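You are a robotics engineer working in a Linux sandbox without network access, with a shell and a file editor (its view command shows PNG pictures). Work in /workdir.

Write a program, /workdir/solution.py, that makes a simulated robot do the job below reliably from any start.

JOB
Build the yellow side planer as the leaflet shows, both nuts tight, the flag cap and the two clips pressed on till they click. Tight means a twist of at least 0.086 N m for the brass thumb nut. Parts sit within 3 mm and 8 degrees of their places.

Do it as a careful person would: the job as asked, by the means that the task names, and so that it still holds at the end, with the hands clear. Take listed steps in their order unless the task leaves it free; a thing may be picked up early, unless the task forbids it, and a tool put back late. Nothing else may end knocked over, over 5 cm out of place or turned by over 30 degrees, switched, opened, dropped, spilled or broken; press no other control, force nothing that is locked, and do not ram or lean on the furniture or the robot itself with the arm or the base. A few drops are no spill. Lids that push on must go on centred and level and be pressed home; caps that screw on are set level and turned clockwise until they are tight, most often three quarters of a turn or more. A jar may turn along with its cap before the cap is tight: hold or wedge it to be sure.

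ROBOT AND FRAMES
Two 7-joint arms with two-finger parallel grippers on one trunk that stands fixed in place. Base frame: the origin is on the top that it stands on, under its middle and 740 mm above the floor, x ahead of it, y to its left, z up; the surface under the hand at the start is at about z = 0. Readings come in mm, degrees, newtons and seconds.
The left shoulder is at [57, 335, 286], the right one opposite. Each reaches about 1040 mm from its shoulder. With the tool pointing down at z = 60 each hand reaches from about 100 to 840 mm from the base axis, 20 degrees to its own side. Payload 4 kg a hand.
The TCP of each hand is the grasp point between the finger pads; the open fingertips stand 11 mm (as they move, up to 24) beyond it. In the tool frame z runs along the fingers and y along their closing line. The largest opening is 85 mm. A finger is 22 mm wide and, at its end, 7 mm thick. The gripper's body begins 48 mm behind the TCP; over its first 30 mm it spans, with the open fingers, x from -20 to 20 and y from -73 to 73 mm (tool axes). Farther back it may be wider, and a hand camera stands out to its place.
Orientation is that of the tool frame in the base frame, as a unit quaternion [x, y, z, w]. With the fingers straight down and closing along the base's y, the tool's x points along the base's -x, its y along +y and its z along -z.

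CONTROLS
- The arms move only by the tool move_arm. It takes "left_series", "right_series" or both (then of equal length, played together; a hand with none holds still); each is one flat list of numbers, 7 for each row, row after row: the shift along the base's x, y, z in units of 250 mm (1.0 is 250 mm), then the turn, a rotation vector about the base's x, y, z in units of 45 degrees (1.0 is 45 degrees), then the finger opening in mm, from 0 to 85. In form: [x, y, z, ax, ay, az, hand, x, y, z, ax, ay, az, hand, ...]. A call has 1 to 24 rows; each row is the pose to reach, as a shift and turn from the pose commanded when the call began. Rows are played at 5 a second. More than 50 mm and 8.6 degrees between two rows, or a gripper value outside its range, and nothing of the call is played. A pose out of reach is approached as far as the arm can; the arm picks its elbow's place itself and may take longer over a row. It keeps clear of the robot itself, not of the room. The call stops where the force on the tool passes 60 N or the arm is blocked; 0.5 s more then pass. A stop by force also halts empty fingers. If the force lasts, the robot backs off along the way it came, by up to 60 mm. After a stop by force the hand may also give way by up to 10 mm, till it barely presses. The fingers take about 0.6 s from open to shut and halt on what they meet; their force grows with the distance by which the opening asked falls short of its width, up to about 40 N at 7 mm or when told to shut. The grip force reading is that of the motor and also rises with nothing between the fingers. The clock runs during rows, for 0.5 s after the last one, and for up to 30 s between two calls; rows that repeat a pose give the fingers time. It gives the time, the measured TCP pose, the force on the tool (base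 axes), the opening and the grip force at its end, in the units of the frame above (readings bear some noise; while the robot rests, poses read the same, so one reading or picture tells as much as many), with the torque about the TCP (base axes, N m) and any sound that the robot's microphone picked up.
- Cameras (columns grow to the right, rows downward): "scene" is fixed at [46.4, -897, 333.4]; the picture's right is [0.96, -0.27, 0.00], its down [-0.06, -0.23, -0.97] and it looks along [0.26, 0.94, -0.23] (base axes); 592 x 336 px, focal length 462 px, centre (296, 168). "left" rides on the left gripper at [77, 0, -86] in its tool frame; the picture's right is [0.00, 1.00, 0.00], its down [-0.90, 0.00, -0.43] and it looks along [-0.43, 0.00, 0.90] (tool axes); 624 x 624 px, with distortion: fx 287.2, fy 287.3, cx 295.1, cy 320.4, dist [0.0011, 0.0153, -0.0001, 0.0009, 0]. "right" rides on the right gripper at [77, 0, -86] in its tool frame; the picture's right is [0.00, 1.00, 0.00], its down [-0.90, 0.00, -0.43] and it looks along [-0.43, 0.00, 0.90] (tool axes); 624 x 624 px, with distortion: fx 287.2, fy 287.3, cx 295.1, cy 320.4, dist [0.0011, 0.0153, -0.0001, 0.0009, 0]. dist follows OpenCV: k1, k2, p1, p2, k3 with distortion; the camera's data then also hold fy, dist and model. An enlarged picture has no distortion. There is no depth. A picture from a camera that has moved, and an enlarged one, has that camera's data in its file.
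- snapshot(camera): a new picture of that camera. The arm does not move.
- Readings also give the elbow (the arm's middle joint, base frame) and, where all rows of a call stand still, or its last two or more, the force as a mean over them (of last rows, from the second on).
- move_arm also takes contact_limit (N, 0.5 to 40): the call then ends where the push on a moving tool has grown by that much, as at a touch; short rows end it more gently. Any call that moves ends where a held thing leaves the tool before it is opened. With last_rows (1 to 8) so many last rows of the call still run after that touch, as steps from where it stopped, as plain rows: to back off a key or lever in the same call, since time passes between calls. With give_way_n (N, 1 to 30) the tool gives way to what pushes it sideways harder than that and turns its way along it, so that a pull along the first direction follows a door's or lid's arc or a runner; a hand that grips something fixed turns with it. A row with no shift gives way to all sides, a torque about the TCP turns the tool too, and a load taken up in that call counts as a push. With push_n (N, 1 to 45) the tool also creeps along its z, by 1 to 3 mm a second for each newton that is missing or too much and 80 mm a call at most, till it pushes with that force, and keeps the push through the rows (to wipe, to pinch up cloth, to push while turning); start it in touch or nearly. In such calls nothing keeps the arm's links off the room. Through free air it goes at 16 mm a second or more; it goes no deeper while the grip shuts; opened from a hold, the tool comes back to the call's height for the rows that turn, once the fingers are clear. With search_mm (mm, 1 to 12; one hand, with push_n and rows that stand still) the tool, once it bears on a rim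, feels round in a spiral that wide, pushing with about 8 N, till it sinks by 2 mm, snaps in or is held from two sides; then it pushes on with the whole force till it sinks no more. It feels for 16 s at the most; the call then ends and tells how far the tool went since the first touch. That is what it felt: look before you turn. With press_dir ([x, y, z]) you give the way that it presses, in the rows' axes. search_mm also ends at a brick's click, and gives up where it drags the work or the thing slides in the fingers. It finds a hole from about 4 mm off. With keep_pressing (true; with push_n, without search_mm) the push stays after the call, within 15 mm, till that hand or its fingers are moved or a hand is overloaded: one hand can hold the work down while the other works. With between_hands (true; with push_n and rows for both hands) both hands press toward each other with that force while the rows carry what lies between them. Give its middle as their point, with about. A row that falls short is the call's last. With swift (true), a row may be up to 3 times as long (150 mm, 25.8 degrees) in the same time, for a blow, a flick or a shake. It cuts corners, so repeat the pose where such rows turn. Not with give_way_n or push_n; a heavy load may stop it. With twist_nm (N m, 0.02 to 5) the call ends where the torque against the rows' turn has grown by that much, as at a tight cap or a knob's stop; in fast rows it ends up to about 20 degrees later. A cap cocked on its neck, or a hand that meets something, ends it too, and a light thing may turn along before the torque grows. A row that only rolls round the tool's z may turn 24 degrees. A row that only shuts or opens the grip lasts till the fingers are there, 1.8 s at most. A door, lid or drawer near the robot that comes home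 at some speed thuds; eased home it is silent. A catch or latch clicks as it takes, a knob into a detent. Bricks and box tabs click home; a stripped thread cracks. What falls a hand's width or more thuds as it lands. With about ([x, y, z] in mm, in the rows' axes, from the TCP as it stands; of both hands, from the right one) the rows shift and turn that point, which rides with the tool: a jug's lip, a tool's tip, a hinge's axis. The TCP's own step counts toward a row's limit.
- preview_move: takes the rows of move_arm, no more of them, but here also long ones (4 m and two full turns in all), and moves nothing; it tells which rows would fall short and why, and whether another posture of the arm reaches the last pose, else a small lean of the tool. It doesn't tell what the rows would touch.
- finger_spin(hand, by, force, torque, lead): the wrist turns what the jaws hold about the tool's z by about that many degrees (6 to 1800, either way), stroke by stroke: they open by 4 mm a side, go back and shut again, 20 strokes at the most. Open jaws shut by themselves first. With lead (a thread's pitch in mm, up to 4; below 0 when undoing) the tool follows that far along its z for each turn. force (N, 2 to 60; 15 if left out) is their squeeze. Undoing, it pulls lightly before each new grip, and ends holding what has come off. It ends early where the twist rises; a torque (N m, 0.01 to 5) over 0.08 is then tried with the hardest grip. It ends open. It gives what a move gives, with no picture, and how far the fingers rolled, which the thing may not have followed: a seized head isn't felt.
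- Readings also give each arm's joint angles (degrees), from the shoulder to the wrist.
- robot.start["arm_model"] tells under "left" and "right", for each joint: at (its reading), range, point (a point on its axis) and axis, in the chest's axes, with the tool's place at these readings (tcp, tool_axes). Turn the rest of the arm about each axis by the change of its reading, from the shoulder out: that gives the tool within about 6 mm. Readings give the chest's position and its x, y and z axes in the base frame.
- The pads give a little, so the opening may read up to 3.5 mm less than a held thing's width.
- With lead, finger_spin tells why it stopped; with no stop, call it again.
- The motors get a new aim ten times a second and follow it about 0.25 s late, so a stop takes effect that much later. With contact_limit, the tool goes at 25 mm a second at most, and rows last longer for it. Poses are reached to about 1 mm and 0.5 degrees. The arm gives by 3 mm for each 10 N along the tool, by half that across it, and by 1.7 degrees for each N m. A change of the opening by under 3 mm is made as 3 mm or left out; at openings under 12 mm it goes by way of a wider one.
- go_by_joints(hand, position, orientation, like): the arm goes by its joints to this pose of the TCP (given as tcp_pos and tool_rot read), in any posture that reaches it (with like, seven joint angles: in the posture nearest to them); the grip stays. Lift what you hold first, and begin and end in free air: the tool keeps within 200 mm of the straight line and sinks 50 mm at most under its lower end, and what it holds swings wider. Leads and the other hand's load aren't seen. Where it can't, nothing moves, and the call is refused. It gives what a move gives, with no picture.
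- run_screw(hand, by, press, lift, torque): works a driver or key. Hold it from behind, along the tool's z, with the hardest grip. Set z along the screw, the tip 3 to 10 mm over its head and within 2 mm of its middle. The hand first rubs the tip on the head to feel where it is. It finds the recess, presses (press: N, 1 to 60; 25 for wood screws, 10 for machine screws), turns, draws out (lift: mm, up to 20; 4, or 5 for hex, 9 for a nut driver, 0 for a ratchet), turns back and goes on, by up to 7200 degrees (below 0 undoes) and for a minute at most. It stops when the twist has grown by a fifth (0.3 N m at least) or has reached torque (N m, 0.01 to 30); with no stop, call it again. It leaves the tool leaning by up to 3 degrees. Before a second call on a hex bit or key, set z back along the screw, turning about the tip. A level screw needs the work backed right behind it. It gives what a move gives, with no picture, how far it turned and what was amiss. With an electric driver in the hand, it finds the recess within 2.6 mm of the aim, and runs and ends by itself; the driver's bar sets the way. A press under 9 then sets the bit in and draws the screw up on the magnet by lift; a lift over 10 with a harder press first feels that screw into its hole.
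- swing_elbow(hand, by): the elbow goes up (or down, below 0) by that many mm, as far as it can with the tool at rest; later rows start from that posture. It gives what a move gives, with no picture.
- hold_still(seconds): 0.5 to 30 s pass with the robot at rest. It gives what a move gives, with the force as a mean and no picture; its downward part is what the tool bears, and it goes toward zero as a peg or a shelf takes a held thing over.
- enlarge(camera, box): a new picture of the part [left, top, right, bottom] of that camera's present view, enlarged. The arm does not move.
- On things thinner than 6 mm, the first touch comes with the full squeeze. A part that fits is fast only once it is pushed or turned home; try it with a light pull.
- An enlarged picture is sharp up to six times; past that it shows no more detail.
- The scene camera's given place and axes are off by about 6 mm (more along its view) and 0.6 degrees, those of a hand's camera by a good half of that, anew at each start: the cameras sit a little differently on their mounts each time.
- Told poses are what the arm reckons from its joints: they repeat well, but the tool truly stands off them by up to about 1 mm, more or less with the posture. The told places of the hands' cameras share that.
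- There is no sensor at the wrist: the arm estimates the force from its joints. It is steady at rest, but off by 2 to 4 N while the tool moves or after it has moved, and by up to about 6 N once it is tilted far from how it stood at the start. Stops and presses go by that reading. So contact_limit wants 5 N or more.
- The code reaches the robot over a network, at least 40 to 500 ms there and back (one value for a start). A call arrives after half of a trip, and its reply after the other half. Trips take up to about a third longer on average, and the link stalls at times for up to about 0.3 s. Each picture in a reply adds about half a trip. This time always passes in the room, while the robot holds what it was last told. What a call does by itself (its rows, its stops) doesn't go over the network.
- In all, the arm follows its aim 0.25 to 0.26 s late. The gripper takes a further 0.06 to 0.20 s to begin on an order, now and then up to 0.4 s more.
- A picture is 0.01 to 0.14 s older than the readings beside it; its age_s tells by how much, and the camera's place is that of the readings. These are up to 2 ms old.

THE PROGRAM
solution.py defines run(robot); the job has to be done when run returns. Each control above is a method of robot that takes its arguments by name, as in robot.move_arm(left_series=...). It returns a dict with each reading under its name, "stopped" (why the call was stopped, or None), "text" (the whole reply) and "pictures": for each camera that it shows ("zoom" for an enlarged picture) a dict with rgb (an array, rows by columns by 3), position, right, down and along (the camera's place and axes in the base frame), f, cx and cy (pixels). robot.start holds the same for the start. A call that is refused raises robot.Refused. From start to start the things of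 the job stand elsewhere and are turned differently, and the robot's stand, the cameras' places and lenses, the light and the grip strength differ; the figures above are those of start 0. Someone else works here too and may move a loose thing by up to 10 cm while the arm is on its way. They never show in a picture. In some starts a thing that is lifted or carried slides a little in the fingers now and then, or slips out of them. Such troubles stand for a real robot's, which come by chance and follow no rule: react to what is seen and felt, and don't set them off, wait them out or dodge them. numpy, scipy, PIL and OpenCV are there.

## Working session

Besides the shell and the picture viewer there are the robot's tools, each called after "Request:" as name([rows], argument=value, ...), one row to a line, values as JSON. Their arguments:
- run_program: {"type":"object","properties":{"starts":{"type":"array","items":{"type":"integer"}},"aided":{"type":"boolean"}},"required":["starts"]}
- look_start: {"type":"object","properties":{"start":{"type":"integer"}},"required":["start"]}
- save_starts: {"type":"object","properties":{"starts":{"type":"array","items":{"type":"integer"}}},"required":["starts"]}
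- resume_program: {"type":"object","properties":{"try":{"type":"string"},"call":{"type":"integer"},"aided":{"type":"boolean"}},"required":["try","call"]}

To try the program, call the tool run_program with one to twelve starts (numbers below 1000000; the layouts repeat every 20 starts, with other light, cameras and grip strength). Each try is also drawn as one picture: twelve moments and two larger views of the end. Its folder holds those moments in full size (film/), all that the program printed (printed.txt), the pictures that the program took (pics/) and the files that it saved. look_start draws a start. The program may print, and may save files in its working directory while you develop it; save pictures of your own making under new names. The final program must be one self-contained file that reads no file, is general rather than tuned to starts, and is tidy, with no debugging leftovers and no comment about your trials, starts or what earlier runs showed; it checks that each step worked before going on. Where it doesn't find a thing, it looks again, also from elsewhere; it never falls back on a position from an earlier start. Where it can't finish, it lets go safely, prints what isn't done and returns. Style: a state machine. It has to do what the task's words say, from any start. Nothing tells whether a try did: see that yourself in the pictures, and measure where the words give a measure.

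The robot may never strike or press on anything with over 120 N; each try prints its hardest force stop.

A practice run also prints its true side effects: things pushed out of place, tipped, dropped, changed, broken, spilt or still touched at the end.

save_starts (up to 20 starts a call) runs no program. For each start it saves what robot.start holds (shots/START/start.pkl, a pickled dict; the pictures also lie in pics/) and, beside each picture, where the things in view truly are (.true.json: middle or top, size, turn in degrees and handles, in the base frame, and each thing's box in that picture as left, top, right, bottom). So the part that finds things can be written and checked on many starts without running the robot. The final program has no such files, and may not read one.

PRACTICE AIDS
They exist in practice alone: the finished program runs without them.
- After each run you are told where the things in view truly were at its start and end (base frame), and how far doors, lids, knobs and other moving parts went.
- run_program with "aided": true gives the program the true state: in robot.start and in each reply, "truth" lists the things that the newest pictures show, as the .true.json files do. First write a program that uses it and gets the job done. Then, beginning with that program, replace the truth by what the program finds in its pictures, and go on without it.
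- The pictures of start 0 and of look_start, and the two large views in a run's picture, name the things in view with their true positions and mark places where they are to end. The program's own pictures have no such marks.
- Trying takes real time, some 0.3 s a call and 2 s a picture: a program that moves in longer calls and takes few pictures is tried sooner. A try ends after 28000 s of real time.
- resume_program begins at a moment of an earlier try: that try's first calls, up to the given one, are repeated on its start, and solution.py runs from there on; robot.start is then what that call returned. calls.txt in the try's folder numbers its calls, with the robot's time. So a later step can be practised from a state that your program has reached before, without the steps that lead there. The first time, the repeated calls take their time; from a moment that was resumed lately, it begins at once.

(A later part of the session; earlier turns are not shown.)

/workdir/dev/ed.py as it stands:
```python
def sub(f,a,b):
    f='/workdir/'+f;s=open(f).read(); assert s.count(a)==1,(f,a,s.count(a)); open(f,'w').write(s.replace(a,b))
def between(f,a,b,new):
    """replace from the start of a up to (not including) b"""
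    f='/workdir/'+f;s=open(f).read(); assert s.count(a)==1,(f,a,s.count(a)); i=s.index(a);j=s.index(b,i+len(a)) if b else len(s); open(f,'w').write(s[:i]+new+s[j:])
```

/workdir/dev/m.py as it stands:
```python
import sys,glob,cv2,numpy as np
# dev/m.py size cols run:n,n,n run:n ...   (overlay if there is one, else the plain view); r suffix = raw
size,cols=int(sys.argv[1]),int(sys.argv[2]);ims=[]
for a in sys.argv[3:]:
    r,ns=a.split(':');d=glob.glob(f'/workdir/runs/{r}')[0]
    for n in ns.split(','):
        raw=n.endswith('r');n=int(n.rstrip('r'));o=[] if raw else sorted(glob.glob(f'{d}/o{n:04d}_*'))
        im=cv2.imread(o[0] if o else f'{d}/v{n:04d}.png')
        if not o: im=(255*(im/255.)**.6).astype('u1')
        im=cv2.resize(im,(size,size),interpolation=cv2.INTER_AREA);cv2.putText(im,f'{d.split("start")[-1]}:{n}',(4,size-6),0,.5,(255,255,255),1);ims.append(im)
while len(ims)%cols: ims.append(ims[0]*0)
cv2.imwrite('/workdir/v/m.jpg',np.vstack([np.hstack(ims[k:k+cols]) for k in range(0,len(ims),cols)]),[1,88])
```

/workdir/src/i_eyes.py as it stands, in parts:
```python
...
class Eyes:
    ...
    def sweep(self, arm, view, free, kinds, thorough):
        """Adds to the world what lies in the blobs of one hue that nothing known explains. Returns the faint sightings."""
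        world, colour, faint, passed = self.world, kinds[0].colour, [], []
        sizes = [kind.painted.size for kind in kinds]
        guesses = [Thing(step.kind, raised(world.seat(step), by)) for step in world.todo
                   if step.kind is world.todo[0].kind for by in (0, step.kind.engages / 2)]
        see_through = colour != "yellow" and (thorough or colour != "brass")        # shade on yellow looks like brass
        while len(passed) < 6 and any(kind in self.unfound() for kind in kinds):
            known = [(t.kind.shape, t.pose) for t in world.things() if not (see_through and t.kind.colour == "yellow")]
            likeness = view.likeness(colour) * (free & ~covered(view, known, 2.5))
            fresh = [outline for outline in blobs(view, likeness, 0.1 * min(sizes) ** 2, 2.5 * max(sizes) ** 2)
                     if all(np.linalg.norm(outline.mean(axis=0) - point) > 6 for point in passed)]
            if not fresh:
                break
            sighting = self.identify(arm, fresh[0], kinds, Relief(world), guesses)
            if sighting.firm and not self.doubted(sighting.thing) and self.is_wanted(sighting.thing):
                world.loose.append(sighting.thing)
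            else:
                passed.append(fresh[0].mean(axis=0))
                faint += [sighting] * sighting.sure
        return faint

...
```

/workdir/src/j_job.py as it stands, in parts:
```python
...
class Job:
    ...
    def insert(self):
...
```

Request:
run_program(starts=[42,43,46,47,48,49,50,51,52,53,54,55])

```text
start 42: the program ran to its end; ended at 51 s after 22 calls; force stops 0; side effects: none; picture: runs/021_start42/film.png
truly, at the start (base frame, mm): ballast slug middle [316.0, 235.0, 27.0], turned 55.0 degrees; short foam float middle [129.0, 122.0, 9.0], turned -163.0 degrees; long foam float middle [286.0, 148.0, 27.0], turned 113.0 degrees; planer cover middle [405.0, 155.0, 33.0], turned -90.0 degrees; tow arm middle [446.0, -279.0, 48.0], turned -91.0 degrees; tail bracket middle [450.0, -396.0, 34.0], turned -37.0 degrees; strike flag middle [327.0, -344.0, 31.0], turned -180.0 degrees; red release clip middle [134.0, -161.0, 7.0], turned -106.0 degrees; blue release clip middle [176.0, -424.0, 25.0], turned -132.0 degrees; brass thumb nut middle [374.0, -200.0, 25.0], turned 14.0 degrees; brass thumb nut middle [112.0, -255.0, 7.0], turned 137.0 degrees; planer leaflet middle [575.0, -90.0, 133.0], turned -90.0 degrees; planer hull middle [280.0, -90.0, 39.0], turned -90.0 degrees; planer project board middle [310.0, -90.0, 14.0], turned -90.0 degrees
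truly, at the end (base frame, mm): ballast slug middle [316.0, 235.0, 27.0], turned 55.0 degrees; ballast slug middle [135.0, 206.0, 9.0], turned -176.0 degrees; ballast slug middle [121.0, 242.0, 9.0], turned 23.0 degrees; ballast slug middle [117.0, 209.0, 9.0], turned 3.0 degrees; short foam float middle [129.0, 122.0, 9.0], turned -163.0 degrees; long foam float middle [286.0, 148.0, 27.0], turned 113.0 degrees; planer cover middle [405.0, 155.0, 33.0], turned -90.0 degrees; tow arm middle [446.0, -279.0, 48.0], turned -91.0 degrees; tail bracket middle [450.0, -396.0, 34.0], turned -37.0 degrees; strike flag middle [327.0, -344.0, 31.0], turned -180.0 degrees; red release clip middle [134.0, -161.0, 7.0], turned -106.0 degrees; blue release clip middle [176.0, -424.0, 25.0], turned -132.0 degrees; brass thumb nut middle [374.0, -200.0, 25.0], turned 14.0 degrees; brass thumb nut middle [112.0, -255.0, 7.0], turned 137.0 degrees; flag cap middle [179.0, -239.0, 24.0], turned 109.0 degrees; planer hull middle [280.0, -90.0, 39.0], turned -90.0 degrees
TypeError: can't multiply sequence by non-int of type 'numpy.bool'
calls 22 pics 11 real 64s cpu 6s

start 43: the program ran to its end; ended at 327 s after 162 calls; force stops 0; side effects: none; picture: runs/021_start43/film.png
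truly, at the start (base frame, mm): ballast slug middle [336.0, 299.0, 27.0], turned -156.0 degrees; short foam float middle [285.0, 300.0, 27.0], turned -90.0 degrees; long foam float middle [285.0, 180.0, 27.0], turned -90.0 degrees; planer cover middle [405.0, 205.0, 33.0], turned -90.0 degrees; tow arm middle [437.0, -161.0, 48.0], turned -98.0 degrees; tail bracket middle [441.0, -310.0, 34.0], turned 43.0 degrees; strike flag middle [327.0, -294.0, 31.0], turned -180.0 degrees; red release clip middle [149.0, -71.0, 18.0], turned -95.0 degrees; blue release clip middle [221.0, -340.0, 25.0], turned -23.0 degrees; brass thumb nut middle [397.0, -144.0, 25.0], turned -143.0 degrees; flag cap middle [277.0, -267.0, 24.0], turned 136.0 degrees; planer leaflet middle [574.0, -44.0, 133.0], turned -90.0 degrees; planer project board middle [310.0, -40.0, 14.0], turned -90.0 degrees; planer hull middle [280.0, -40.0, 39.0], turned -90.0 degrees
truly, at the end (base frame, mm): ballast slug middle [248.0, -128.0, 31.0], turned -162.0 degrees; ballast slug middle [248.0, -80.0, 36.0], turned 32.0 degrees; ballast slug middle [249.0, -29.0, 31.0], turned 26.0 degrees; ballast slug middle [249.0, 22.0, 31.0], turned 94.0 degrees; short foam float middle [283.0, 299.0, 27.0], turned -90.0 degrees; long foam float middle [292.0, -77.0, 31.0], turned -90.0 degrees; planer cover middle [405.0, 205.0, 33.0], turned -90.0 degrees; tow arm middle [437.0, -161.0, 48.0], turned -98.0 degrees; tail bracket middle [441.0, -310.0, 34.0], turned 43.0 degrees; strike flag middle [327.0, -294.0, 31.0], turned -180.0 degrees; red release clip middle [148.0, -71.0, 18.0], turned -95.0 degrees; blue release clip middle [221.0, -340.0, 25.0], turned -23.0 degrees; brass thumb nut middle [397.0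, -144.0, 25.0], turned -143.0 degrees; brass thumb nut middle [204.0, -145.0, 25.0], turned 1.0 degrees; flag cap middle [277.0, -267.0, 24.0], turned 136.0 degrees; planer hull middle [280.0, -39.0, 39.0], turned -90.0 degrees
GRASP: the left arm was stopped: stopped in row 4 (left hand): the held thing left the tool; the commanded pose is now the measured one
TypeError: can't multiply sequence by non-int of type 'numpy.bool'
calls 162 pics 71 real 506s cpu 63s

start 46: the program ran to its end; ended at 132 s after 40 calls; force stops 0; side effects: none; picture: runs/021_start46/film.png
truly, at the start (base frame, mm): ballast slug middle [380.0, 139.0, 27.0], turned 95.0 degrees; ballast slug middle [177.0, 100.0, 9.0], turned -95.0 degrees; ballast slug middle [237.0, 138.0, 27.0], turned -166.0 degrees; ballast slug middle [316.0, 236.0, 27.0], turned -167.0 degrees; short foam float middle [171.0, 163.0, 9.0], turned 51.0 degrees; long foam float middle [335.0, 130.0, 27.0], turned -90.0 degrees; planer cover middle [455.0, 155.0, 33.0], turned -90.0 degrees; tow arm middle [452.0, -104.0, 48.0], turned -13.0 degrees; tail bracket middle [441.0, -397.0, 34.0], turned 62.0 degrees; strike flag middle [377.0, -344.0, 31.0], turned -180.0 degrees; red release clip middle [193.0, -249.0, 8.0], turned -117.0 degrees; blue release clip middle [291.0, -399.0, 25.0], turned 73.0 degrees; brass thumb nut middle [470.0, -241.0, 25.0], turned 72.0 degrees; brass thumb nut middle [177.0, -200.0, 7.0], turned 90.0 degrees; flag cap middle [151.0, -316.0, 6.0], turned -149.0 degrees; planer hull middle [330.0, -90.0, 39.0], turned -90.0 degrees
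truly, at the end (base frame, mm): ballast slug middle [380.0, 139.0, 27.0], turned 95.0 degrees; ballast slug middle [177.0, 100.0, 9.0], turned -95.0 degrees; ballast slug middle [237.0, 138.0, 27.0], turned -166.0 degrees; ballast slug middle [316.0, 236.0, 27.0], turned -167.0 degrees; short foam float middle [171.0, 163.0, 9.0], turned 51.0 degrees; long foam float middle [335.0, 130.0, 27.0], turned -90.0 degrees; planer cover middle [455.0, 155.0, 33.0], turned -90.0 degrees; tow arm middle [452.0, -104.0, 48.0], turned -13.0 degrees; tail bracket middle [441.0, -397.0, 34.0], turned 62.0 degrees; strike flag middle [377.0, -344.0, 31.0], turned -180.0 degrees; red release clip middle [193.0, -249.0, 8.0], turned -117.0 degrees; blue release clip middle [291.0, -399.0, 25.0], turned 73.0 degrees; brass thumb nut middle [470.0, -241.0, 25.0], turned 72.0 degrees; brass thumb nut middle [177.0, -200.0, 7.0], turned 90.0 degrees; flag cap middle [151.0, -316.0, 6.0], turned -149.0 degrees; planer hull middle [330.0, -90.0, 39.0], turned -90.0 degrees
TypeError: can't multiply sequence by non-int of type 'numpy.bool'
calls 40 pics 24 real 183s cpu 18s

start 47: the program ran to its end; ended at 999 s after 441 calls; force stops 0; side effects: none; picture: runs/021_start47/film.png
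truly, at the start (base frame, mm): ballast slug middle [291.0, 239.0, 27.0], turned -79.0 degrees; ballast slug middle [340.0, 195.0, 27.0], turned 29.0 degrees; ballast slug middle [218.0, 271.0, 27.0], turned -70.0 degrees; ballast slug middle [166.0, 181.0, 9.0], turned -9.0 degrees; short foam float middle [172.0, 343.0, 9.0], turned -144.0 degrees; long foam float middle [333.0, 335.0, 27.0], turned 103.0 degrees; planer cover middle [455.0, 255.0, 33.0], turned -90.0 degrees; tow arm middle [425.0, -44.0, 48.0], turned 56.0 degrees; tail bracket middle [499.0, -284.0, 34.0], turned -17.0 degrees; strike flag middle [377.0, -244.0, 31.0], turned -180.0 degrees; red release clip middle [168.0, -31.0, 7.0], turned 112.0 degrees; blue release clip middle [288.0, -330.0, 25.0], turned -81.0 degrees; brass thumb nut middle [492.0, -129.0, 25.0], turned -7.0 degrees; brass thumb nut middle [173.0, 87.0, 7.0], turned 119.0 degrees; flag cap middle [214.0, -10.0, 24.0], turned -63.0 degrees; planer leaflet middle [636.0, -6.0, 133.0], turned -90.0 degrees
truly, at the end (base frame, mm): ballast slug middle [299.0, 22.0, 31.0], turned -78.0 degrees; ballast slug middle [297.0, -78.0, 31.0], turned 30.0 degrees; ballast slug middle [300.0, 72.0, 31.0], turned -78.0 degrees; ballast slug middle [298.0, -28.0, 31.0], turned -4.0 degrees; short foam float middle [345.0, 76.0, 31.0], turned -91.0 degrees; long foam float middle [342.0, -26.0, 31.0], turned 89.0 degrees; planer cover middle [330.0, 11.0, 47.0], turned -91.0 degrees; tow arm middle [344.0, 60.0, 74.0], turned -90.0 degrees; tail bracket middle [341.0, -79.0, 60.0], turned -90.0 degrees; strike flag middle [391.0, -29.0, 48.0], turned -92.0 degrees; red release clip middle [344.0, 79.0, 116.0], turned 88.0 degrees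; blue release clip middle [341.0, -61.0, 88.0], turned -91.0 degrees; brass thumb nut middle [341.0, -97.0, 57.0], turned -24.0 degrees; brass thumb nut middle [344.0, 41.0, 57.0], turned 108.0 degrees; flag cap middle [338.0, -9.0, 60.0], turned -59.0 degrees
The planer is built.
calls 441 pics 135 real 1838s cpu 54s

start 48: the program ran to its end; ended at 1147 s after 479 calls; force stops 0; side effects: none; picture: runs/021_start48/film.png
truly, at the start (base frame, mm): ballast slug middle [277.0, 286.0, 27.0], turned -90.0 degrees; ballast slug middle [173.0, 262.0, 9.0], turned -23.0 degrees; ballast slug middle [152.0, 202.0, 9.0], turned 142.0 degrees; ballast slug middle [223.0, 281.0, 27.0], turned 178.0 degrees; short foam float middle [335.0, 300.0, 27.0], turned -90.0 degrees; long foam float middle [335.0, 180.0, 27.0], turned -90.0 degrees; planer cover middle [455.0, 205.0, 33.0], turned -90.0 degrees; tow arm middle [414.0, -159.0, 48.0], turned 98.0 degrees; tail bracket middle [298.0, -414.0, 34.0], turned 129.0 degrees; strike flag middle [376.0, -294.0, 31.0], turned -180.0 degrees; red release clip middle [251.0, -254.0, 25.0], turned -35.0 degrees; blue release clip middle [160.0, -380.0, 8.0], turned 131.0 degrees; brass thumb nut middle [325.0, -220.0, 25.0], turned -90.0 degrees; brass thumb nut middle [173.0, -204.0, 7.0], turned -178.0 degrees; flag cap middle [236.0, 22.0, 24.0], turned -148.0 degrees; planer leaflet middle [637.0, -63.0, 133.0], turned -91.0 degrees
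truly, at the end (base frame, mm): ballast slug middle [299.0, -79.0, 31.0], turned -82.0 degrees; ballast slug middle [298.0, 21.0, 31.0], turned -22.0 degrees; ballast slug middle [299.0, -130.0, 31.0], turned 137.0 degrees; ballast slug middle [299.0, -29.0, 31.0], turned -177.0 degrees; short foam float middle [342.0, 26.0, 31.0], turned -89.0 degrees; long foam float middle [343.0, -76.0, 31.0], turned -90.0 degrees; planer cover middle [330.0, -39.0, 47.0], turned -90.0 degrees; tow arm middle [343.0, 9.0, 74.0], turned -91.0 degrees; tail bracket middle [344.0, -129.0, 60.0], turned -91.0 degrees; strike flag middle [392.0, -78.0, 48.0], turned -90.0 degrees; red release clip middle [343.0, 29.0, 116.0], turned -89.0 degrees; blue release clip middle [344.0, -111.0, 88.0], turned -89.0 degrees; brass thumb nut middle [342.0, -9.0, 57.0], turned -108.0 degrees; brass thumb nut middle [344.0, -147.0, 57.0], turned 168.0 degrees; flag cap middle [338.0, -59.0, 60.0], turned -148.0 degrees
The planer is built.
calls 479 pics 146 real 2072s cpu 65s

start 49: the program ran to its end; ended at 126 s after 43 calls; force stops 0; side effects: none; picture: runs/021_start49/film.png
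truly, at the start (base frame, mm): ballast slug middle [151.0, 306.0, 9.0], turned 55.0 degrees; ballast slug middle [188.0, 233.0, 9.0], turned -23.0 degrees; ballast slug middle [319.0, 186.0, 27.0], turned -43.0 degrees; ballast slug middle [214.0, 349.0, 27.0], turned -80.0 degrees; short foam float middle [335.0, 350.0, 27.0], turned -90.0 degrees; long foam float middle [335.0, 259.0, 27.0], turned -172.0 degrees; planer cover middle [455.0, 255.0, 33.0], turned -90.0 degrees; tow arm middle [489.0, -211.0, 48.0], turned -94.0 degrees; tail bracket middle [445.0, -328.0, 34.0], turned -146.0 degrees; strike flag middle [377.0, -244.0, 31.0], turned -180.0 degrees; red release clip middle [173.0, -1.0, 7.0], turned 19.0 degrees; blue release clip middle [221.0, -319.0, 25.0], turned -115.0 degrees; brass thumb nut middle [398.0, 19.0, 25.0], turned -5.0 degrees; brass thumb nut middle [166.0, -141.0, 7.0], turned 169.0 degrees; flag cap middle [183.0, 86.0, 6.0], turned 111.0 degrees; planer hull middle [330.0, 10.0, 39.0], turned -90.0 degrees
truly, at the end (base frame, mm): ballast slug middle [151.0, 306.0, 9.0], turned 55.0 degrees; ballast slug middle [188.0, 233.0, 9.0], turned -23.0 degrees; ballast slug middle [319.0, 186.0, 27.0], turned -43.0 degrees; ballast slug middle [214.0, 349.0, 27.0], turned -80.0 degrees; short foam float middle [335.0, 350.0, 27.0], turned -90.0 degrees; long foam float middle [335.0, 259.0, 27.0], turned -172.0 degrees; planer cover middle [455.0, 255.0, 33.0], turned -90.0 degrees; tow arm middle [489.0, -211.0, 48.0], turned -94.0 degrees; tail bracket middle [445.0, -328.0, 34.0], turned -146.0 degrees; strike flag middle [377.0, -244.0, 31.0], turned -180.0 degrees; red release clip middle [173.0, -1.0, 7.0], turned 19.0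 degrees; blue release clip middle [221.0, -319.0, 25.0], turned -115.0 degrees; brass thumb nut middle [398.0, 19.0, 25.0], turned -5.0 degrees; brass thumb nut middle [166.0, -141.0, 7.0], turned 169.0 degrees; flag cap middle [183.0, 86.0, 6.0], turned 111.0 degrees; blue fishing t-shirt middle [405.0, -509.0, 35.0], its own corners (two of the hem, then the upper outer ends) [[410.0, -428.0, 2.0], [428.0, -504.0, 1.0], [307.0, -525.0, 1.0], [478.0, -448.0, 3.0]], the middle of its top edge [353.0, -601.0, 2.0], 17% lying open
TypeError: can't multiply sequence by non-int of type 'numpy.bool'
calls 43 pics 27 real 174s cpu 20s

start 50: the program ran to its end; ended at 587 s after 261 calls; force stops 0; side effects: none; picture: runs/021_start50/film.png
truly, at the start (base frame, mm): ballast slug middle [193.0, 242.0, 9.0], turned 179.0 degrees; ballast slug middle [201.0, 349.0, 9.0], turned -37.0 degrees; ballast slug middle [236.0, 338.0, 27.0], turned -180.0 degrees; ballast slug middle [201.0, 286.0, 9.0], turned 171.0 degrees; short foam float middle [306.0, 331.0, 27.0], turned 9.0 degrees; long foam float middle [321.0, 233.0, 27.0], turned -90.0 degrees; planer cover middle [450.0, 287.0, 33.0], turned 84.0 degrees; tow arm middle [487.0, 41.0, 48.0], turned 88.0 degrees; tail bracket middle [309.0, -314.0, 34.0], turned 81.0 degrees; strike flag middle [377.0, -244.0, 31.0], turned -180.0 degrees; red release clip middle [259.0, -56.0, 25.0], turned 140.0 degrees; blue release clip middle [199.0, -363.0, 8.0], turned -102.0 degrees; brass thumb nut middle [443.0, -76.0, 25.0], turned -27.0 degrees; brass thumb nut middle [261.0, -93.0, 25.0], turned -96.0 degrees; flag cap middle [182.0, -262.0, 6.0], turned 73.0 degrees; planer hull middle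 [330.0, 10.0, 39.0], turned -90.0 degrees
truly, at the end (base frame, mm): ballast slug middle [299.0, 21.0, 31.0], turned -39.0 degrees; ballast slug middle [300.0, -29.0, 31.0], turned 170.0 degrees; ballast slug middle [300.0, 70.0, 31.0], turned 179.0 degrees; short foam float middle [344.0, 76.0, 31.0], turned 89.0 degrees; long foam float middle [343.0, -27.0, 31.0], turned -90.0 degrees; planer cover middle [331.0, 10.0, 53.0], turned -90.0 degrees; tow arm middle [487.0, 41.0, 48.0], turned 88.0 degrees; tail bracket middle [309.0, -314.0, 34.0], turned 81.0 degrees; strike flag middle [377.0, -244.0, 31.0], turned -180.0 degrees; red release clip middle [259.0, -56.0, 25.0], turned 140.0 degrees; blue release clip middle [199.0, -363.0, 8.0], turned -102.0 degrees; brass thumb nut middle [443.0, -76.0, 25.0], turned -27.0 degrees; brass thumb nut middle [261.0, -93.0, 25.0], turned -96.0 degrees; flag cap middle [182.0, -262.0, 6.0], turned 73.0 degrees; planer hull middle [330.0, 10.0, 39.0], turned -90.0 degrees; planer project board middle [360.0, 10.0, 14.0], turned -90.0 degrees
CARRY: the short foam float has slipped out of the fingers
RELEASE: the cover is not on its seat
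CHOOSE: no cover is to be seen
TypeError: can't multiply sequence by non-int of type 'numpy.bool'
calls 261 pics 101 real 764s cpu 67s

start 51: the program ran to its end; ended at 95 s after 28 calls; force stops 0; side effects: none; picture: runs/021_start51/film.png
truly, at the start (base frame, mm): ballast slug middle [198.0, 252.0, 9.0], turned 57.0 degrees; ballast slug middle [388.0, 284.0, 27.0], turned 21.0 degrees; ballast slug middle [174.0, 313.0, 9.0], turned 39.0 degrees; ballast slug middle [263.0, 285.0, 27.0], turned 69.0 degrees; short foam float middle [318.0, 342.0, 27.0], turned -173.0 degrees; long foam float middle [335.0, 230.0, 27.0], turned -90.0 degrees; planer cover middle [455.0, 255.0, 33.0], turned -90.0 degrees; tow arm middle [461.0, -181.0, 48.0], turned 26.0 degrees; tail bracket middle [504.0, -315.0, 34.0], turned 39.0 degrees; strike flag middle [376.0, -244.0, 31.0], turned -180.0 degrees; red release clip middle [240.0, -72.0, 25.0], turned 90.0 degrees; blue release clip middle [186.0, -329.0, 7.0], turned -139.0 degrees; brass thumb nut middle [459.0, 103.0, 25.0], turned 156.0 degrees; brass thumb nut middle [173.0, -197.0, 7.0], turned 65.0 degrees; flag cap middle [220.0, -226.0, 24.0], turned -122.0 degrees; planer leaflet middle [630.0, 4.0, 133.0], turned -89.0 degrees
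truly, at the end (base frame, mm): ballast slug middle [198.0, 252.0, 9.0], turned 57.0 degrees; ballast slug middle [388.0, 284.0, 27.0], turned 21.0 degrees; ballast slug middle [174.0, 313.0, 9.0], turned 39.0 degrees; ballast slug middle [263.0, 285.0, 27.0], turned 69.0 degrees; short foam float middle [318.0, 342.0, 27.0], turned -173.0 degrees; long foam float middle [335.0, 230.0, 27.0], turned -90.0 degrees; planer cover middle [455.0, 255.0, 33.0], turned -90.0 degrees; tow arm middle [461.0, -181.0, 48.0], turned 26.0 degrees; tail bracket middle [504.0, -315.0, 34.0], turned 39.0 degrees; strike flag middle [376.0, -244.0, 31.0], turned -180.0 degrees; red release clip middle [240.0, -72.0, 25.0], turned 90.0 degrees; blue release clip middle [186.0, -329.0, 7.0], turned -139.0 degrees; brass thumb nut middle [459.0, 103.0, 25.0], turned 156.0 degrees; brass thumb nut middle [173.0, -197.0, 7.0], turned 65.0 degrees; flag cap middle [220.0, -226.0, 24.0], turned -122.0 degrees; planer hull middle [330.0, 10.0, 39.0], turned -90.0 degrees
TypeError: can't multiply sequence by non-int of type 'numpy.bool'
calls 28 pics 13 real 118s cpu 6s

start 52: the program ran to its end; ended at 897 s after 194 calls; force stops 0; side effects: none; picture: runs/021_start52/film.png
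truly, at the start (base frame, mm): ballast slug middle [331.0, 290.0, 27.0], turned 162.0 degrees; ballast slug middle [144.0, 291.0, 9.0], turned 24.0 degrees; short foam float middle [104.0, 212.0, 9.0], turned -16.0 degrees; long foam float middle [285.0, 180.0, 27.0], turned -90.0 degrees; planer cover middle [405.0, 205.0, 33.0], turned -90.0 degrees; tow arm middle [407.0, -175.0, 48.0], turned 43.0 degrees; tail bracket middle [486.0, -406.0, 25.0], turned 1.0 degrees; strike flag middle [327.0, -294.0, 31.0], turned -180.0 degrees; red release clip middle [216.0, -253.0, 25.0], turned -10.0 degrees; blue release clip middle [142.0, -378.0, 7.0], turned 150.0 degrees; brass thumb nut middle [351.0, 51.0, 25.0], turned -148.0 degrees; brass thumb nut middle [104.0, -171.0, 7.0], turned -139.0 degrees; planer leaflet middle [586.0, -59.0, 133.0], turned -90.0 degrees; planer project board middle [310.0, -40.0, 14.0], turned -90.0 degrees; planer hull middle [280.0, -40.0, 39.0], turned -90.0 degrees
truly, at the end (base frame, mm): ballast slug middle [331.0, 290.0, 27.0], turned 162.0 degrees; ballast slug middle [144.0, 291.0, 9.0], turned 24.0 degrees; short foam float middle [104.0, 212.0, 9.0], turned -16.0 degrees; long foam float middle [285.0, 180.0, 27.0], turned -90.0 degrees; planer cover middle [405.0, 205.0, 33.0], turned -90.0 degrees; tow arm middle [407.0, -175.0, 48.0], turned 43.0 degrees; tail bracket middle [486.0, -406.0, 25.0], turned 1.0 degrees; strike flag middle [327.0, -294.0, 31.0], turned -180.0 degrees; red release clip middle [216.0, -253.0, 25.0], turned -10.0 degrees; blue release clip middle [142.0, -378.0, 7.0], turned 150.0 degrees; brass thumb nut middle [351.0, 51.0, 25.0], turned -148.0 degrees; brass thumb nut middle [104.0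, -171.0, 7.0], turned -139.0 degrees; flag cap middle [138.0, -215.0, 6.0], turned 50.0 degrees
FIND_HULL: the hull is not to be seen
FIND_HULL: the hull is not to be seen
FIND_HULL: the hull is not to be seen
FIND_HULL: the hull is not to be seen
FIND_HULL: the hull is not to be seen
Not done: slug, slug, slug, slug, long foam float, short foam float, cover, tow arm, tail bracket, thumb nut, thumb nut, flag, flag cap, red clip, blue clip
calls 194 pics 93 real 909s cpu 22s

start 53: the program ran to its end; ended at 284 s after 78 calls; force stops 0; side effects: none; picture: runs/021_start53/film.png
truly, at the start (base frame, mm): ballast slug middle [387.0, 203.0, 27.0], turned 172.0 degrees; ballast slug middle [153.0, 143.0, 9.0], turned -141.0 degrees; ballast slug middle [188.0, 189.0, 9.0], turned -147.0 degrees; ballast slug middle [259.0, 229.0, 27.0], turned 149.0 degrees; short foam float middle [235.0, 294.0, 27.0], turned 88.0 degrees; long foam float middle [333.0, 140.0, 27.0], turned -3.0 degrees; planer cover middle [455.0, 205.0, 33.0], turned -90.0 degrees; tow arm middle [479.0, -44.0, 48.0], turned -116.0 degrees; tail bracket middle [463.0, -307.0, 34.0], turned 141.0 degrees; strike flag middle [376.0, -294.0, 31.0], turned -180.0 degrees; red release clip middle [171.0, -245.0, 7.0], turned -64.0 degrees; blue release clip middle [185.0, -378.0, 7.0], turned 162.0 degrees; brass thumb nut middle [478.0, -118.0, 25.0], turned -56.0 degrees; brass thumb nut middle [158.0, -188.0, 7.0], turned 75.0 degrees; flag cap middle [235.0, -4.0, 24.0], turned 174.0 degrees; planer hull middle [330.0, -40.0, 39.0], turned -90.0 degrees
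truly, at the end (base frame, mm): ballast slug middle [387.0, 203.0, 27.0], turned 172.0 degrees; ballast slug middle [153.0, 143.0, 9.0], turned -141.0 degrees; ballast slug middle [188.0, 189.0, 9.0], turned -147.0 degrees; ballast slug middle [259.0, 229.0, 27.0], turned 149.0 degrees; short foam float middle [235.0, 294.0, 27.0], turned 88.0 degrees; long foam float middle [333.0, 140.0, 27.0], turned -3.0 degrees; planer cover middle [455.0, 205.0, 33.0], turned -90.0 degrees; tow arm middle [479.0, -44.0, 48.0], turned -116.0 degrees; tail bracket middle [463.0, -307.0, 34.0], turned 141.0 degrees; strike flag middle [376.0, -294.0, 31.0], turned -180.0 degrees; red release clip middle [171.0, -245.0, 7.0], turned -64.0 degrees; blue release clip middle [185.0, -378.0, 7.0], turned 162.0 degrees; brass thumb nut middle [478.0, -118.0, 25.0], turned -56.0 degrees; brass thumb nut middle [158.0, -188.0, 7.0], turned 75.0 degrees; flag cap middle [235.0, -4.0, 24.0], turned 174.0 degrees; planer hull middle [330.0, -40.0, 39.0], turned -90.0 degrees
FIND_HULL: the hull is not to be seen
TypeError: can't multiply sequence by non-int of type 'numpy.bool'
calls 78 pics 42 real 342s cpu 20s

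start 54: the program ran to its end; ended at 227 s after 96 calls; force stops 0; side effects: none; picture: runs/021_start54/film.png
truly, at the start (base frame, mm): ballast slug middle [192.0, 292.0, 9.0], turned 140.0 degrees; ballast slug middle [201.0, 190.0, 9.0], turned 79.0 degrees; ballast slug middle [155.0, 285.0, 9.0], turned -94.0 degrees; ballast slug middle [164.0, 233.0, 9.0], turned 23.0 degrees; short foam float middle [223.0, 243.0, 27.0], turned 86.0 degrees; long foam float middle [318.0, 178.0, 27.0], turned 93.0 degrees; planer cover middle [455.0, 205.0, 33.0], turned -90.0 degrees; tow arm middle [416.0, 19.0, 48.0], turned 99.0 degrees; tail bracket middle [346.0, -382.0, 34.0], turned -177.0 degrees; strike flag middle [377.0, -294.0, 31.0], turned -180.0 degrees; red release clip middle [187.0, -208.0, 8.0], turned -108.0 degrees; blue release clip middle [185.0, -371.0, 7.0], turned 97.0 degrees; brass thumb nut middle [404.0, -107.0, 25.0], turned 91.0 degrees; brass thumb nut middle [231.0, -307.0, 25.0], turned -27.0 degrees; flag cap middle [157.0, -199.0, 6.0], turned -75.0 degrees; planer hull middle [330.0, -40.0, 39.0], turned -90.0 degrees
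truly, at the end (base frame, mm): ballast slug middle [299.0, -30.0, 31.0], turned 133.0 degrees; ballast slug middle [201.0, 190.0, 9.0], turned 79.0 degrees; ballast slug middle [299.0, -80.0, 31.0], turned -88.0 degrees; ballast slug middle [299.0, -129.0, 31.0], turned 30.0 degrees; short foam float middle [223.0, 243.0, 27.0], turned 86.0 degrees; long foam float middle [318.0, 178.0, 27.0], turned 93.0 degrees; planer cover middle [455.0, 205.0, 33.0], turned -90.0 degrees; tow arm middle [416.0, 19.0, 48.0], turned 99.0 degrees; tail bracket middle [346.0, -382.0, 34.0], turned -177.0 degrees; strike flag middle [377.0, -294.0, 31.0], turned -180.0 degrees; red release clip middle [187.0, -208.0, 8.0], turned -108.0 degrees; blue release clip middle [185.0, -371.0, 7.0], turned 97.0 degrees; brass thumb nut middle [404.0, -107.0, 25.0], turned 91.0 degrees; brass thumb nut middle [231.0, -307.0, 25.0], turned -27.0 degrees; flag cap middle [157.0, -199.0, 6.0], turned -75.0 degrees; planer hull middle [330.0, -40.0, 39.0], turned -90.0 degrees
== NO PLAN slug 2s
CHOOSE: the slug lies where no hand can take it
TypeError: can't multiply sequence by non-int of type 'numpy.bool'
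calls 96 pics 45 real 349s cpu 55s

start 55: the program ran to its end; ended at 53 s after 21 calls; force stops 0; side effects: none; picture: runs/021_start55/film.png
truly, at the start (base frame, mm): ballast slug middle [176.0, 277.0, 7.0], turned 89.0 degrees; ballast slug middle [389.0, 199.0, 27.0], turned 11.0 degrees; ballast slug middle [336.0, 189.0, 27.0], turned -44.0 degrees; short foam float middle [269.0, 341.0, 27.0], turned 178.0 degrees; long foam float middle [164.0, 202.0, 19.0], turned -180.0 degrees; planer cover middle [455.0, 255.0, 33.0], turned -90.0 degrees; tow arm middle [414.0, -148.0, 48.0], turned 166.0 degrees; tail bracket middle [493.0, -359.0, 34.0], turned -13.0 degrees; strike flag middle [376.0, -244.0, 31.0], turned -180.0 degrees; red release clip middle [316.0, -238.0, 25.0], turned -62.0 degrees; blue release clip middle [269.0, -303.0, 25.0], turned 23.0 degrees; brass thumb nut middle [491.0, -87.0, 25.0], turned -112.0 degrees; brass thumb nut middle [259.0, -17.0, 25.0], turned -85.0 degrees; flag cap middle [177.0, -78.0, 7.0], turned -85.0 degrees; planer hull middle [330.0, 10.0, 39.0], turned -90.0 degrees; planer project board middle [360.0, 10.0, 14.0], turned -90.0 degrees
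truly, at the end (base frame, mm): ballast slug middle [389.0, 199.0, 27.0], turned 11.0 degrees; ballast slug middle [336.0, 189.0, 27.0], turned -44.0 degrees; short foam float middle [269.0, 341.0, 27.0], turned 178.0 degrees; long foam float middle [164.0, 202.0, 19.0], turned -180.0 degrees; planer cover middle [455.0, 255.0, 33.0], turned -90.0 degrees; tow arm middle [414.0, -148.0, 48.0], turned 166.0 degrees; tail bracket middle [493.0, -359.0, 34.0], turned -13.0 degrees; strike flag middle [376.0, -244.0, 31.0], turned -180.0 degrees; red release clip middle [316.0, -238.0, 25.0], turned -62.0 degrees; blue release clip middle [269.0, -303.0, 25.0], turned 23.0 degrees; brass thumb nut middle [491.0, -87.0, 25.0], turned -112.0 degrees; brass thumb nut middle [259.0, -17.0, 25.0], turned -85.0 degrees; flag cap middle [177.0, -78.0, 7.0], turned -85.0 degrees; planer hull middle [330.0, 10.0, 39.0], turned -90.0 degrees; planer project board middle [360.0, 10.0, 14.0], turned -90.0 degrees
TypeError: can't multiply sequence by non-int of type 'numpy.bool'
calls 21 pics 10 real 70s cpu 4s
```

```bash
cd /workdir && python3 - <<'EOF'
import sys; sys.path.insert(0,'dev')
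from ed import *
sub('src/i_eyes.py','''                faint += [sighting] * sighting.sure
''','''                faint += [sighting] if sighting.sure else []
''')
EOF
python3 dev/sm.py 021 | grep -v -E "^  File|Traceback|TypeError" | cut -c1-190; for s in 52 53; do grep -E "id#|cal " runs/021_start$s/log.txt | head -8 | cut -c1-120; done
```

```text
##### 021_start42
##### 021_start43
== slug[125.3 146.8   9. ] up[ 0. -0.  1.] r c0.1 lean 0/0 w15/27 g0.0   3s
  #77 t176 move_a4 r {'contact_limit': 18.0} p[251.3 -84.   61.5] was asked
== long foam [287.  179.7  26.9] up[ 0. -0.  1.] l c1.1 lean 0/0 w49/61 g0.0   1s
   inhand#127 d[ 1.9  0.1  2.1  0.1 -1.  -0.2] s0.90 n246 w42.9 0.8s
== short foam[285.1 299.4  27.1] up[-0. -0.  1.] l c1.1 lean 10/10 w49/61 g0.4   1s
  #143 t280 move_a1 l  p[298.6 300.6  50.6] w45.2 g4.5  stopped in row 1 (left hand): the held thing left the tool
  #144 t281 move_a4 l  p[298.4 300.3  75.3] w44.5 g0.0  stopped in row 4 (left hand): the held thing left the tool
GRASP: the left arm was stopped: stopped in row 4 (left hand): the held thing left the tool
##### 021_start46
##### 021_start47
== cover[456.1 254.4  33.5] up[ 0. -0.  1.] l c0.5 lean 0/0 w10/22 g0.0   0s
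  #182 t338 move_a2 l {'contact_limit': 13.5} p[299.3   2.   71.7] w9.9 g30.1  
== red clip[168.7 -30.2   7.5] up[-1.  0. -0.] r c3.7 lean 31/60 w15/33 g0.2   0s
  #384 t915 move_a4 r {'contact_limit': 18.0} p[323.4  78.9 123.3] w14.7 g29.8  
== blue clip[ 288.4 -330.3   24.6] up[-1.   0.1 -0.1] r c1.8 lean 9/10 w15/27 g0.2 VIA [456.2 234.5  25.9] up[-1.  0.  0.]  0s
[SET_ASIDE #403 t944]
== blue clip[435.3 234.5  25.9] up[-1.  0.  0.] r c4.1 lean 30/60 w15/27 g0.2   0s
The planer is built.
##### 021_start48
== slug[173.7 261.5   9. ] up[ 0. -0.  1.] r c0.9 lean 10/10 w15/27 g0.0   2s
   confirm#101 slug[173.7 261.    9. ] up[ 0. -0.  1.] s0.61 f0.60 v1.00 w1.47 d[-0.1 -0.5  0.  -0.1 -0.  -0.5]
== long foam [335.4 180.7  26.9] up[ 0. -0.  1.] l c0.9 lean 0/0 w49/61 g0.0   1s
   inhand#125 d[-0.5  0.   2.2  0.1 -1.  -0. ] s0.94 n240 w41.6 0.7s
== cover[455.1 204.9  33.3] up[ 0. -0.  1.] l c0.5 lean 1/0 w10/22 g0.0   0s
   inhand#179 d[-1.5  0.6 -1.3 -0.9 -3.9 -0.1] s0.97 n191 w10.0 0.8s
  #180 t362 move_a4 l {'contact_limit': 13.5} p[299.8 -48.6  82.2] was asked
   lower#181 MISS h20.0 e0
  #190 t374 move_a3 l {'contact_limit': 13.5} p[299.9 -50.3  75.4] was asked
== thumb nut[ 173.  -204.4    6.3] up[-0. -0.  1.] l c0.6 lean 0/0 w18/30 g0.2   1s
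  #300 t689 move_a4 l {'contact_limit': 18.0} p[ 342.  -147.3   86. ] w17.3 g46.7  
== red clip[ 250.9 -254.5   25.3] up[-1.   0.1 -0. ] l c1.2 lean 5/0 w15/27 g0.2 VIA [445.4 202.6  25.9] up[-1.  0.  0.]  1s
[SET_ASIDE #393 t975]
== red clip[435.  184.6  25.9] up[-1.  0.  0.] l c3.2 lean 30/60 w15/27 g0.2   0s
  #415 t1015 move_a5 l {'contact_limit': 18.0} p[365.2  28.2 130.5] was asked
  #417 t1033 m SEARCH  [-0.9, 0.4, 0.1] | the left forearm leant on something, up to 5 N
== blue clip[ 160.6 -380.4    7.5] up[-0.  1. -0.] r c4.8 lean 35/37 w14/26 g0.9 VIA [453.  189.2  25.9] up[0. 1. 0.]  1s
[SET_ASIDE #439 t1074]
== blue clip[435.  199.6  26. ] up[0. 1. 0.] r c4.8 lean 30/60 w14/26 g0.9   0s
The planer is built.
##### 021_start49
##### 021_start50
== slug[237.5 338.2  27. ] up[-0. -0.  1.] l c0.9 lean 20/20 w15/27 g0.0   4s
   inhand#64 d[-0.6  0.   1.8  0.   1.1  0. ] s0.87 n121 w14.8 0.5s
== slug[202.4 285.9   9. ] up[0. 0. 1.] r c2.3 lean 0/0 w15/23 g1.0 VIA [ 465.2 -305.1   18. ] up[0. 0. 1.]  8s
[SET_ASIDE #103 t216]
== long foam [321.9 232.8  26.9] up[-0. -0.  1.] l c1.0 lean 0/0 w49/61 g0.0   1s
   inhand#136 d[-0.5  0.1  2.1 -0.2 -1.2 -0.1] s0.91 n240 w42.1 0.7s
== short foam[307.3 330.6  27. ] up[-0. -0.  1.] l c1.1 lean 10/10 w49/61 g0.4   1s
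  #152 t288 move_a1 l  p[319.5 332.6  51.6] w44.6 g2.4  stopped in row 1 (left hand): the held thing left the tool
CARRY: the short foam float has slipped out of the fingers
== short foam[304.8 330.7  27. ] up[0. 0. 1.] l c1.1 lean 10/10 w49/61 g0.0   1s
   inhand#181 d[-2.   0.4  1.1  0.  -6.8  0.1] s0.99 n144 w42.5 0.8s
   lower#181 MISS h4.0 e3
== cover[450.  286.5  33.4] up[0. 0. 1.] l c0.9 lean 0/0 w10/22 g0.0   0s
   confirm#204 cover[451.  287.2  32.5] up[-0. -0.  1.] s0.97 f0.29 v0.82 w1.48 UNSURE d[ 1.1  0.8 -0.8  0.3 -0.2  0.1]
  #219 t418 move_a2 l {'contact_limit': 13.5} p[299.1   1.9  75.9] w10.4 g27.3  
   seat#223 BAD cover d[ 1.1  0.3  4.5  1.2 -1.9 -0.1] s0.97 n245
RELEASE: the cover is not on its seat
   surveyed; missing {'cover': 1} clutter 1
CHOOSE: no cover is to be seen
##### 021_start51
##### 021_start52
FIND_HULL: the hull is not to be seen
FIND_HULL: the hull is not to be seen
FIND_HULL: the hull is not to be seen
FIND_HULL: the hull is not to be seen
FIND_HULL: the hull is not to be seen
Not done: slug, slug, slug, slug, long foam float, short foam float, cover, tow arm, tail bracket, thumb nut, thumb nut, flag, flag cap, red clip, blue clip
##### 021_start53
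FIND_HULL: the hull is not to be seen
##### 021_start54
== slug[163.8 232.7   9. ] up[ 0. -0.  1.] r c0.7 lean 0/0 w15/27 g0.0   12s
   confirm#38 slug[164.4 232.6   9. ] up[ 0. -0.  1.] s0.60 f0.65 v1.00 w1.50 d[ 0.6 -0.1 -0.   0.  -0.  -1.6]
== slug[155.  284.2   9. ] up[0. 0. 1.] r c1.6 lean 20/20 w15/27 g0.0   9s
   inhand#61 d[-0.5  0.1  2.5 -0.1  1.2  0. ] s0.88 n120 w14.8 0.5s
== NO PLAN slug 2s
CHOOSE: the slug lies where no hand can take it
##### 021_start55
   id#4 hull[402.2 189.1  39. ] up[-0. -0.  1.] s0.52 f0.75 v1.00 w1.61 0.4s
   id#8 hull[404.1 177.5  38.9] up[-0. -0.  1.] s0.46 f0.76 v0.84 w1.56 UNSURE 0.5s
   id#9 hull[276.1 -32.4  39.1] up[0. 0. 1.] s0.67 f0.57 v1.00 w1.47 0.5s
   id#13 hull[404.3 186.6  38.9] up[-0. -0.  1.] s0.36 f0.47 v1.00 w1.06 UNSURE 0.3s
   id#20 hull[402.5 205.1  39.2] up[0. 0. 1.] s0.60 f0.77 v1.00 w1.72 0.4s
   id#27 hull[403.4 195.1  39.1] up[-0. -0.  1.] s0.51 f0.72 v0.88 w1.54 0.3s
   id#31 hull[404.4 199.4  39. ] up[-0.  0.  1.] s0.34 f0.82 v1.00 w1.48 UNSURE 0.3s
   id#35 hull[406.1 209.2  39.1] up[-0. -0.  1.] s0.50 f0.52 v0.95 w1.26 UNSURE 0.4s
   id#4 hull[452.6 201.9  39.1] up[ 0. -0.  1.] s0.57 f0.78 v1.00 w1.70 0.4s
   id#8 hull[457.1 203.5  39. ] up[0. 0. 1.] s0.50 f0.74 v0.92 w1.55 UNSURE 0.3s
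   id#18 hull[451.3 202.8  39.2] up[0. 0. 1.] s0.58 f0.79 v1.00 w1.72 0.3s
   id#22 hull[456.6 174.9  39.1] up[-0.  0.  1.] s0.56 f0.67 v0.72 w1.34 0.5s
   id#26 hull[452.5 192.6  38.9] up[ 0. -0.  1.] s0.37 f0.78 v0.88 w1.48 UNSURE 0.3s
   id#30 hull[451.6 205.   39.1] up[-0.  0.  1.] s0.58 f0.81 v1.00 w1.74 0.3s
   id#34 hull[460.5 210.1  38.9] up[-0.  0.  1.] s0.43 f0.56 v0.95 w1.24 UNSURE 0.3s
   id#41 hull[452.6 202.   39.3] up[0. 0. 1.] s0.60 f0.80 v1.00 w1.72 0.3s
```

```bash
cd /workdir && python3 dev/m.py 400 4 021_start52:3r,7r,9,4 021_start53:3r,7r,11r,4; ls runs/021_start53/v00* | head -20 | tr '\n' ' '
```

```text
runs/021_start53/v0003.pk runs/021_start53/v0003.png runs/021_start53/v0004.pk runs/021_start53/v0004.png runs/021_start53/v0007.pk runs/021_start53/v0007.png runs/021_start53/v0008.pk runs/021_start53/v0008.png runs/021_start53/v0011.pk runs/021_start53/v0011.png runs/021_start53/v0014.pk runs/021_start53/v0014.png runs/021_start53/v0017.pk runs/021_start53/v0017.png runs/021_start53/v0018.pk runs/021_start53/v0018.png runs/021_start53/v0021.pk runs/021_start53/v0021.png runs/021_start53/v0022.pk runs/021_start53/v0022.png 
```

View /workdir/v/m.jpg

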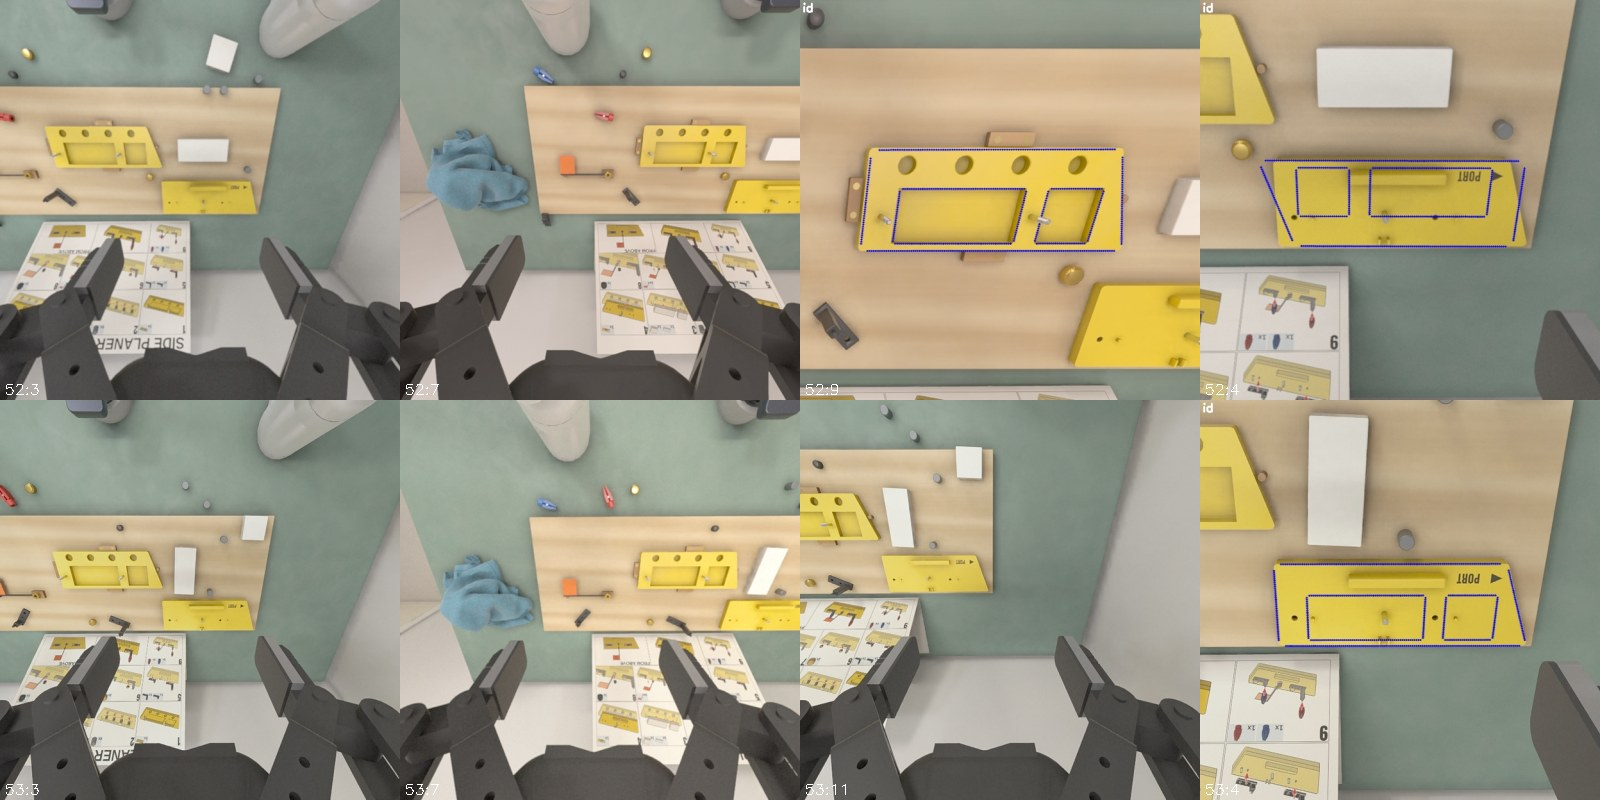

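```bash
cd /workdir && cat dev/t_col2.py | head -40; cat dev/data.py; cat dev/fromtruth.py; ls runs/021_start52 | grep -v -E "^[vos][0-9]"
```

```text
from data import *
import collections
S=collections.defaultdict(list)
def tones(rgb):
    c=np.log(cv2.GaussianBlur(rgb.astype(np.float32),(0,0),1.2)+4.);return np.dstack([c.mean(-1),c[...,0]-c[...,1],c[...,2]-c[...,1]])
def woodtone(v):
    t=tones(v.rgb).reshape(-1,3);m=(abs(t[:,1]-.275)<.175)&(abs(t[:,2]+.4)<.15);return np.median(t[m],0)
rng=np.random.default_rng(0)
for d in SETS:
    s=survey(d);H=s['hull'];th={k:thing_of(t) for k,t in enumerate(s['truth']) if 'yaw' in t};th={k:t for k,t in th.items() if t}
    W={a:woodtone(loadd(d,s['idx']['full',a])) for a in('left','right')};print(d[-2:],W)
    for k,t in th.items():
        if ('zoom',k) not in s['idx']: continue
        v=loadd(d,s['idx']['zoom',k]);T=t.pose
        tn=tones(v.rgb)-W[v.info['arm']]
        r=fit_shape(t.kind.shape,T,[v],[2,2,.5,1,1,3],3);T=r.pose
        sh=t.kind.shape if t.kind is not FLAG else Shape(FLAG.shape.solids[2:])
        m=cv2.erode(v.mask(sh,T).astype('u1'),np.ones((7,7)))>0
        if m.sum()>100: S[t.kind.colour].append(tn[m][rng.integers(m.sum(),size=500)])
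        free=~v.mask(*v.screens[0],3)
        for o in th.values(): free&=~v.mask(o.kind.shape,o.pose if o is not t else T,1.5 if o is t else 5)
        b=v.mask(BOARD,H)
        near=v.mask(t.kind.shape,T,10)
        for name,mm in(('wood',cv2.erode(b.astype('u1'),np.ones((15,15)))>0),('mat',cv2.dilate(b.astype('u1'),np.ones((15,15)))==0)):
            mm=mm&free&near
            if mm.sum()>500: S[name].append(tn[mm][rng.integers(mm.sum(),size=500)])
for k,x in S.items():
    x=np.vstack(x);print(k,len(x)//500,'\n',np.percentile(x,[2,16,50,84,98],axis=0).T)
from lib import *
exec(open('/workdir/dev/fromtruth.py').read())
SETS=sorted(glob.glob('/workdir/runs/01[23]_*'))
def loadd(d,n):
    p=pickle.load(open(f'{d}/v{n:04d}.pk','rb'));p['rgb']=cv2.imread(f'{d}/v{n:04d}.png')[...,::-1].copy()
    v=View(p,p['camera'],[(hand_shape(round(p['width'],1)),p['tool'])],p['tool']);v.info=p;v.tag=n
    return v
def survey(d): return pickle.load(open(d+'/survey.pk','rb'))
KIND_OF={'ballast slug':SLUG,'short foam float':SHORT_FOAM,'long foam float':LONG_FOAM,'planer cover':COVER,'tow arm':TOW_ARM,'tail bracket':TAIL_BRACKET,'strike flag':FLAG,'red release clip':RED_CLIP,'blue release clip':BLUE_CLIP,'brass thumb nut':NUT,'flag cap':CAP,'planer hull':HULL}
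def thing_of(t):
    k=KIND_OF.get(t['name'])
    if k is None: return None
    sk=k.shape.skin();mid=(sk.min(0)+sk.max(0))/2;y=t['yaw'];tl=t['tilt']
    if k in(RED_CLIP,BLUE_CLIP): R=turn(EZ,y+CLIP_YAW)@turn(EY,tl)
    elif k in(SLUG,CAP,NUT): R=turn(EZ,y+90)@turn(EY,tl) if tl else np.eye(4)
    else:
        R=turn(EZ,y+90)
        if tl: R=turn(EY,-tl if t['centre'][0]<300 else tl)@R
    T=shift(*t['centre'])@R@shift(*-mid)
    if not tl and k is not FLAG: T[2,3]=t['foot_top_z'][0]
    return Thing(k,T)
CLIP_YAW=-90
calls.txt
film
film.png
log.txt
pics
printed.txt
solution.py
start0.pk
```

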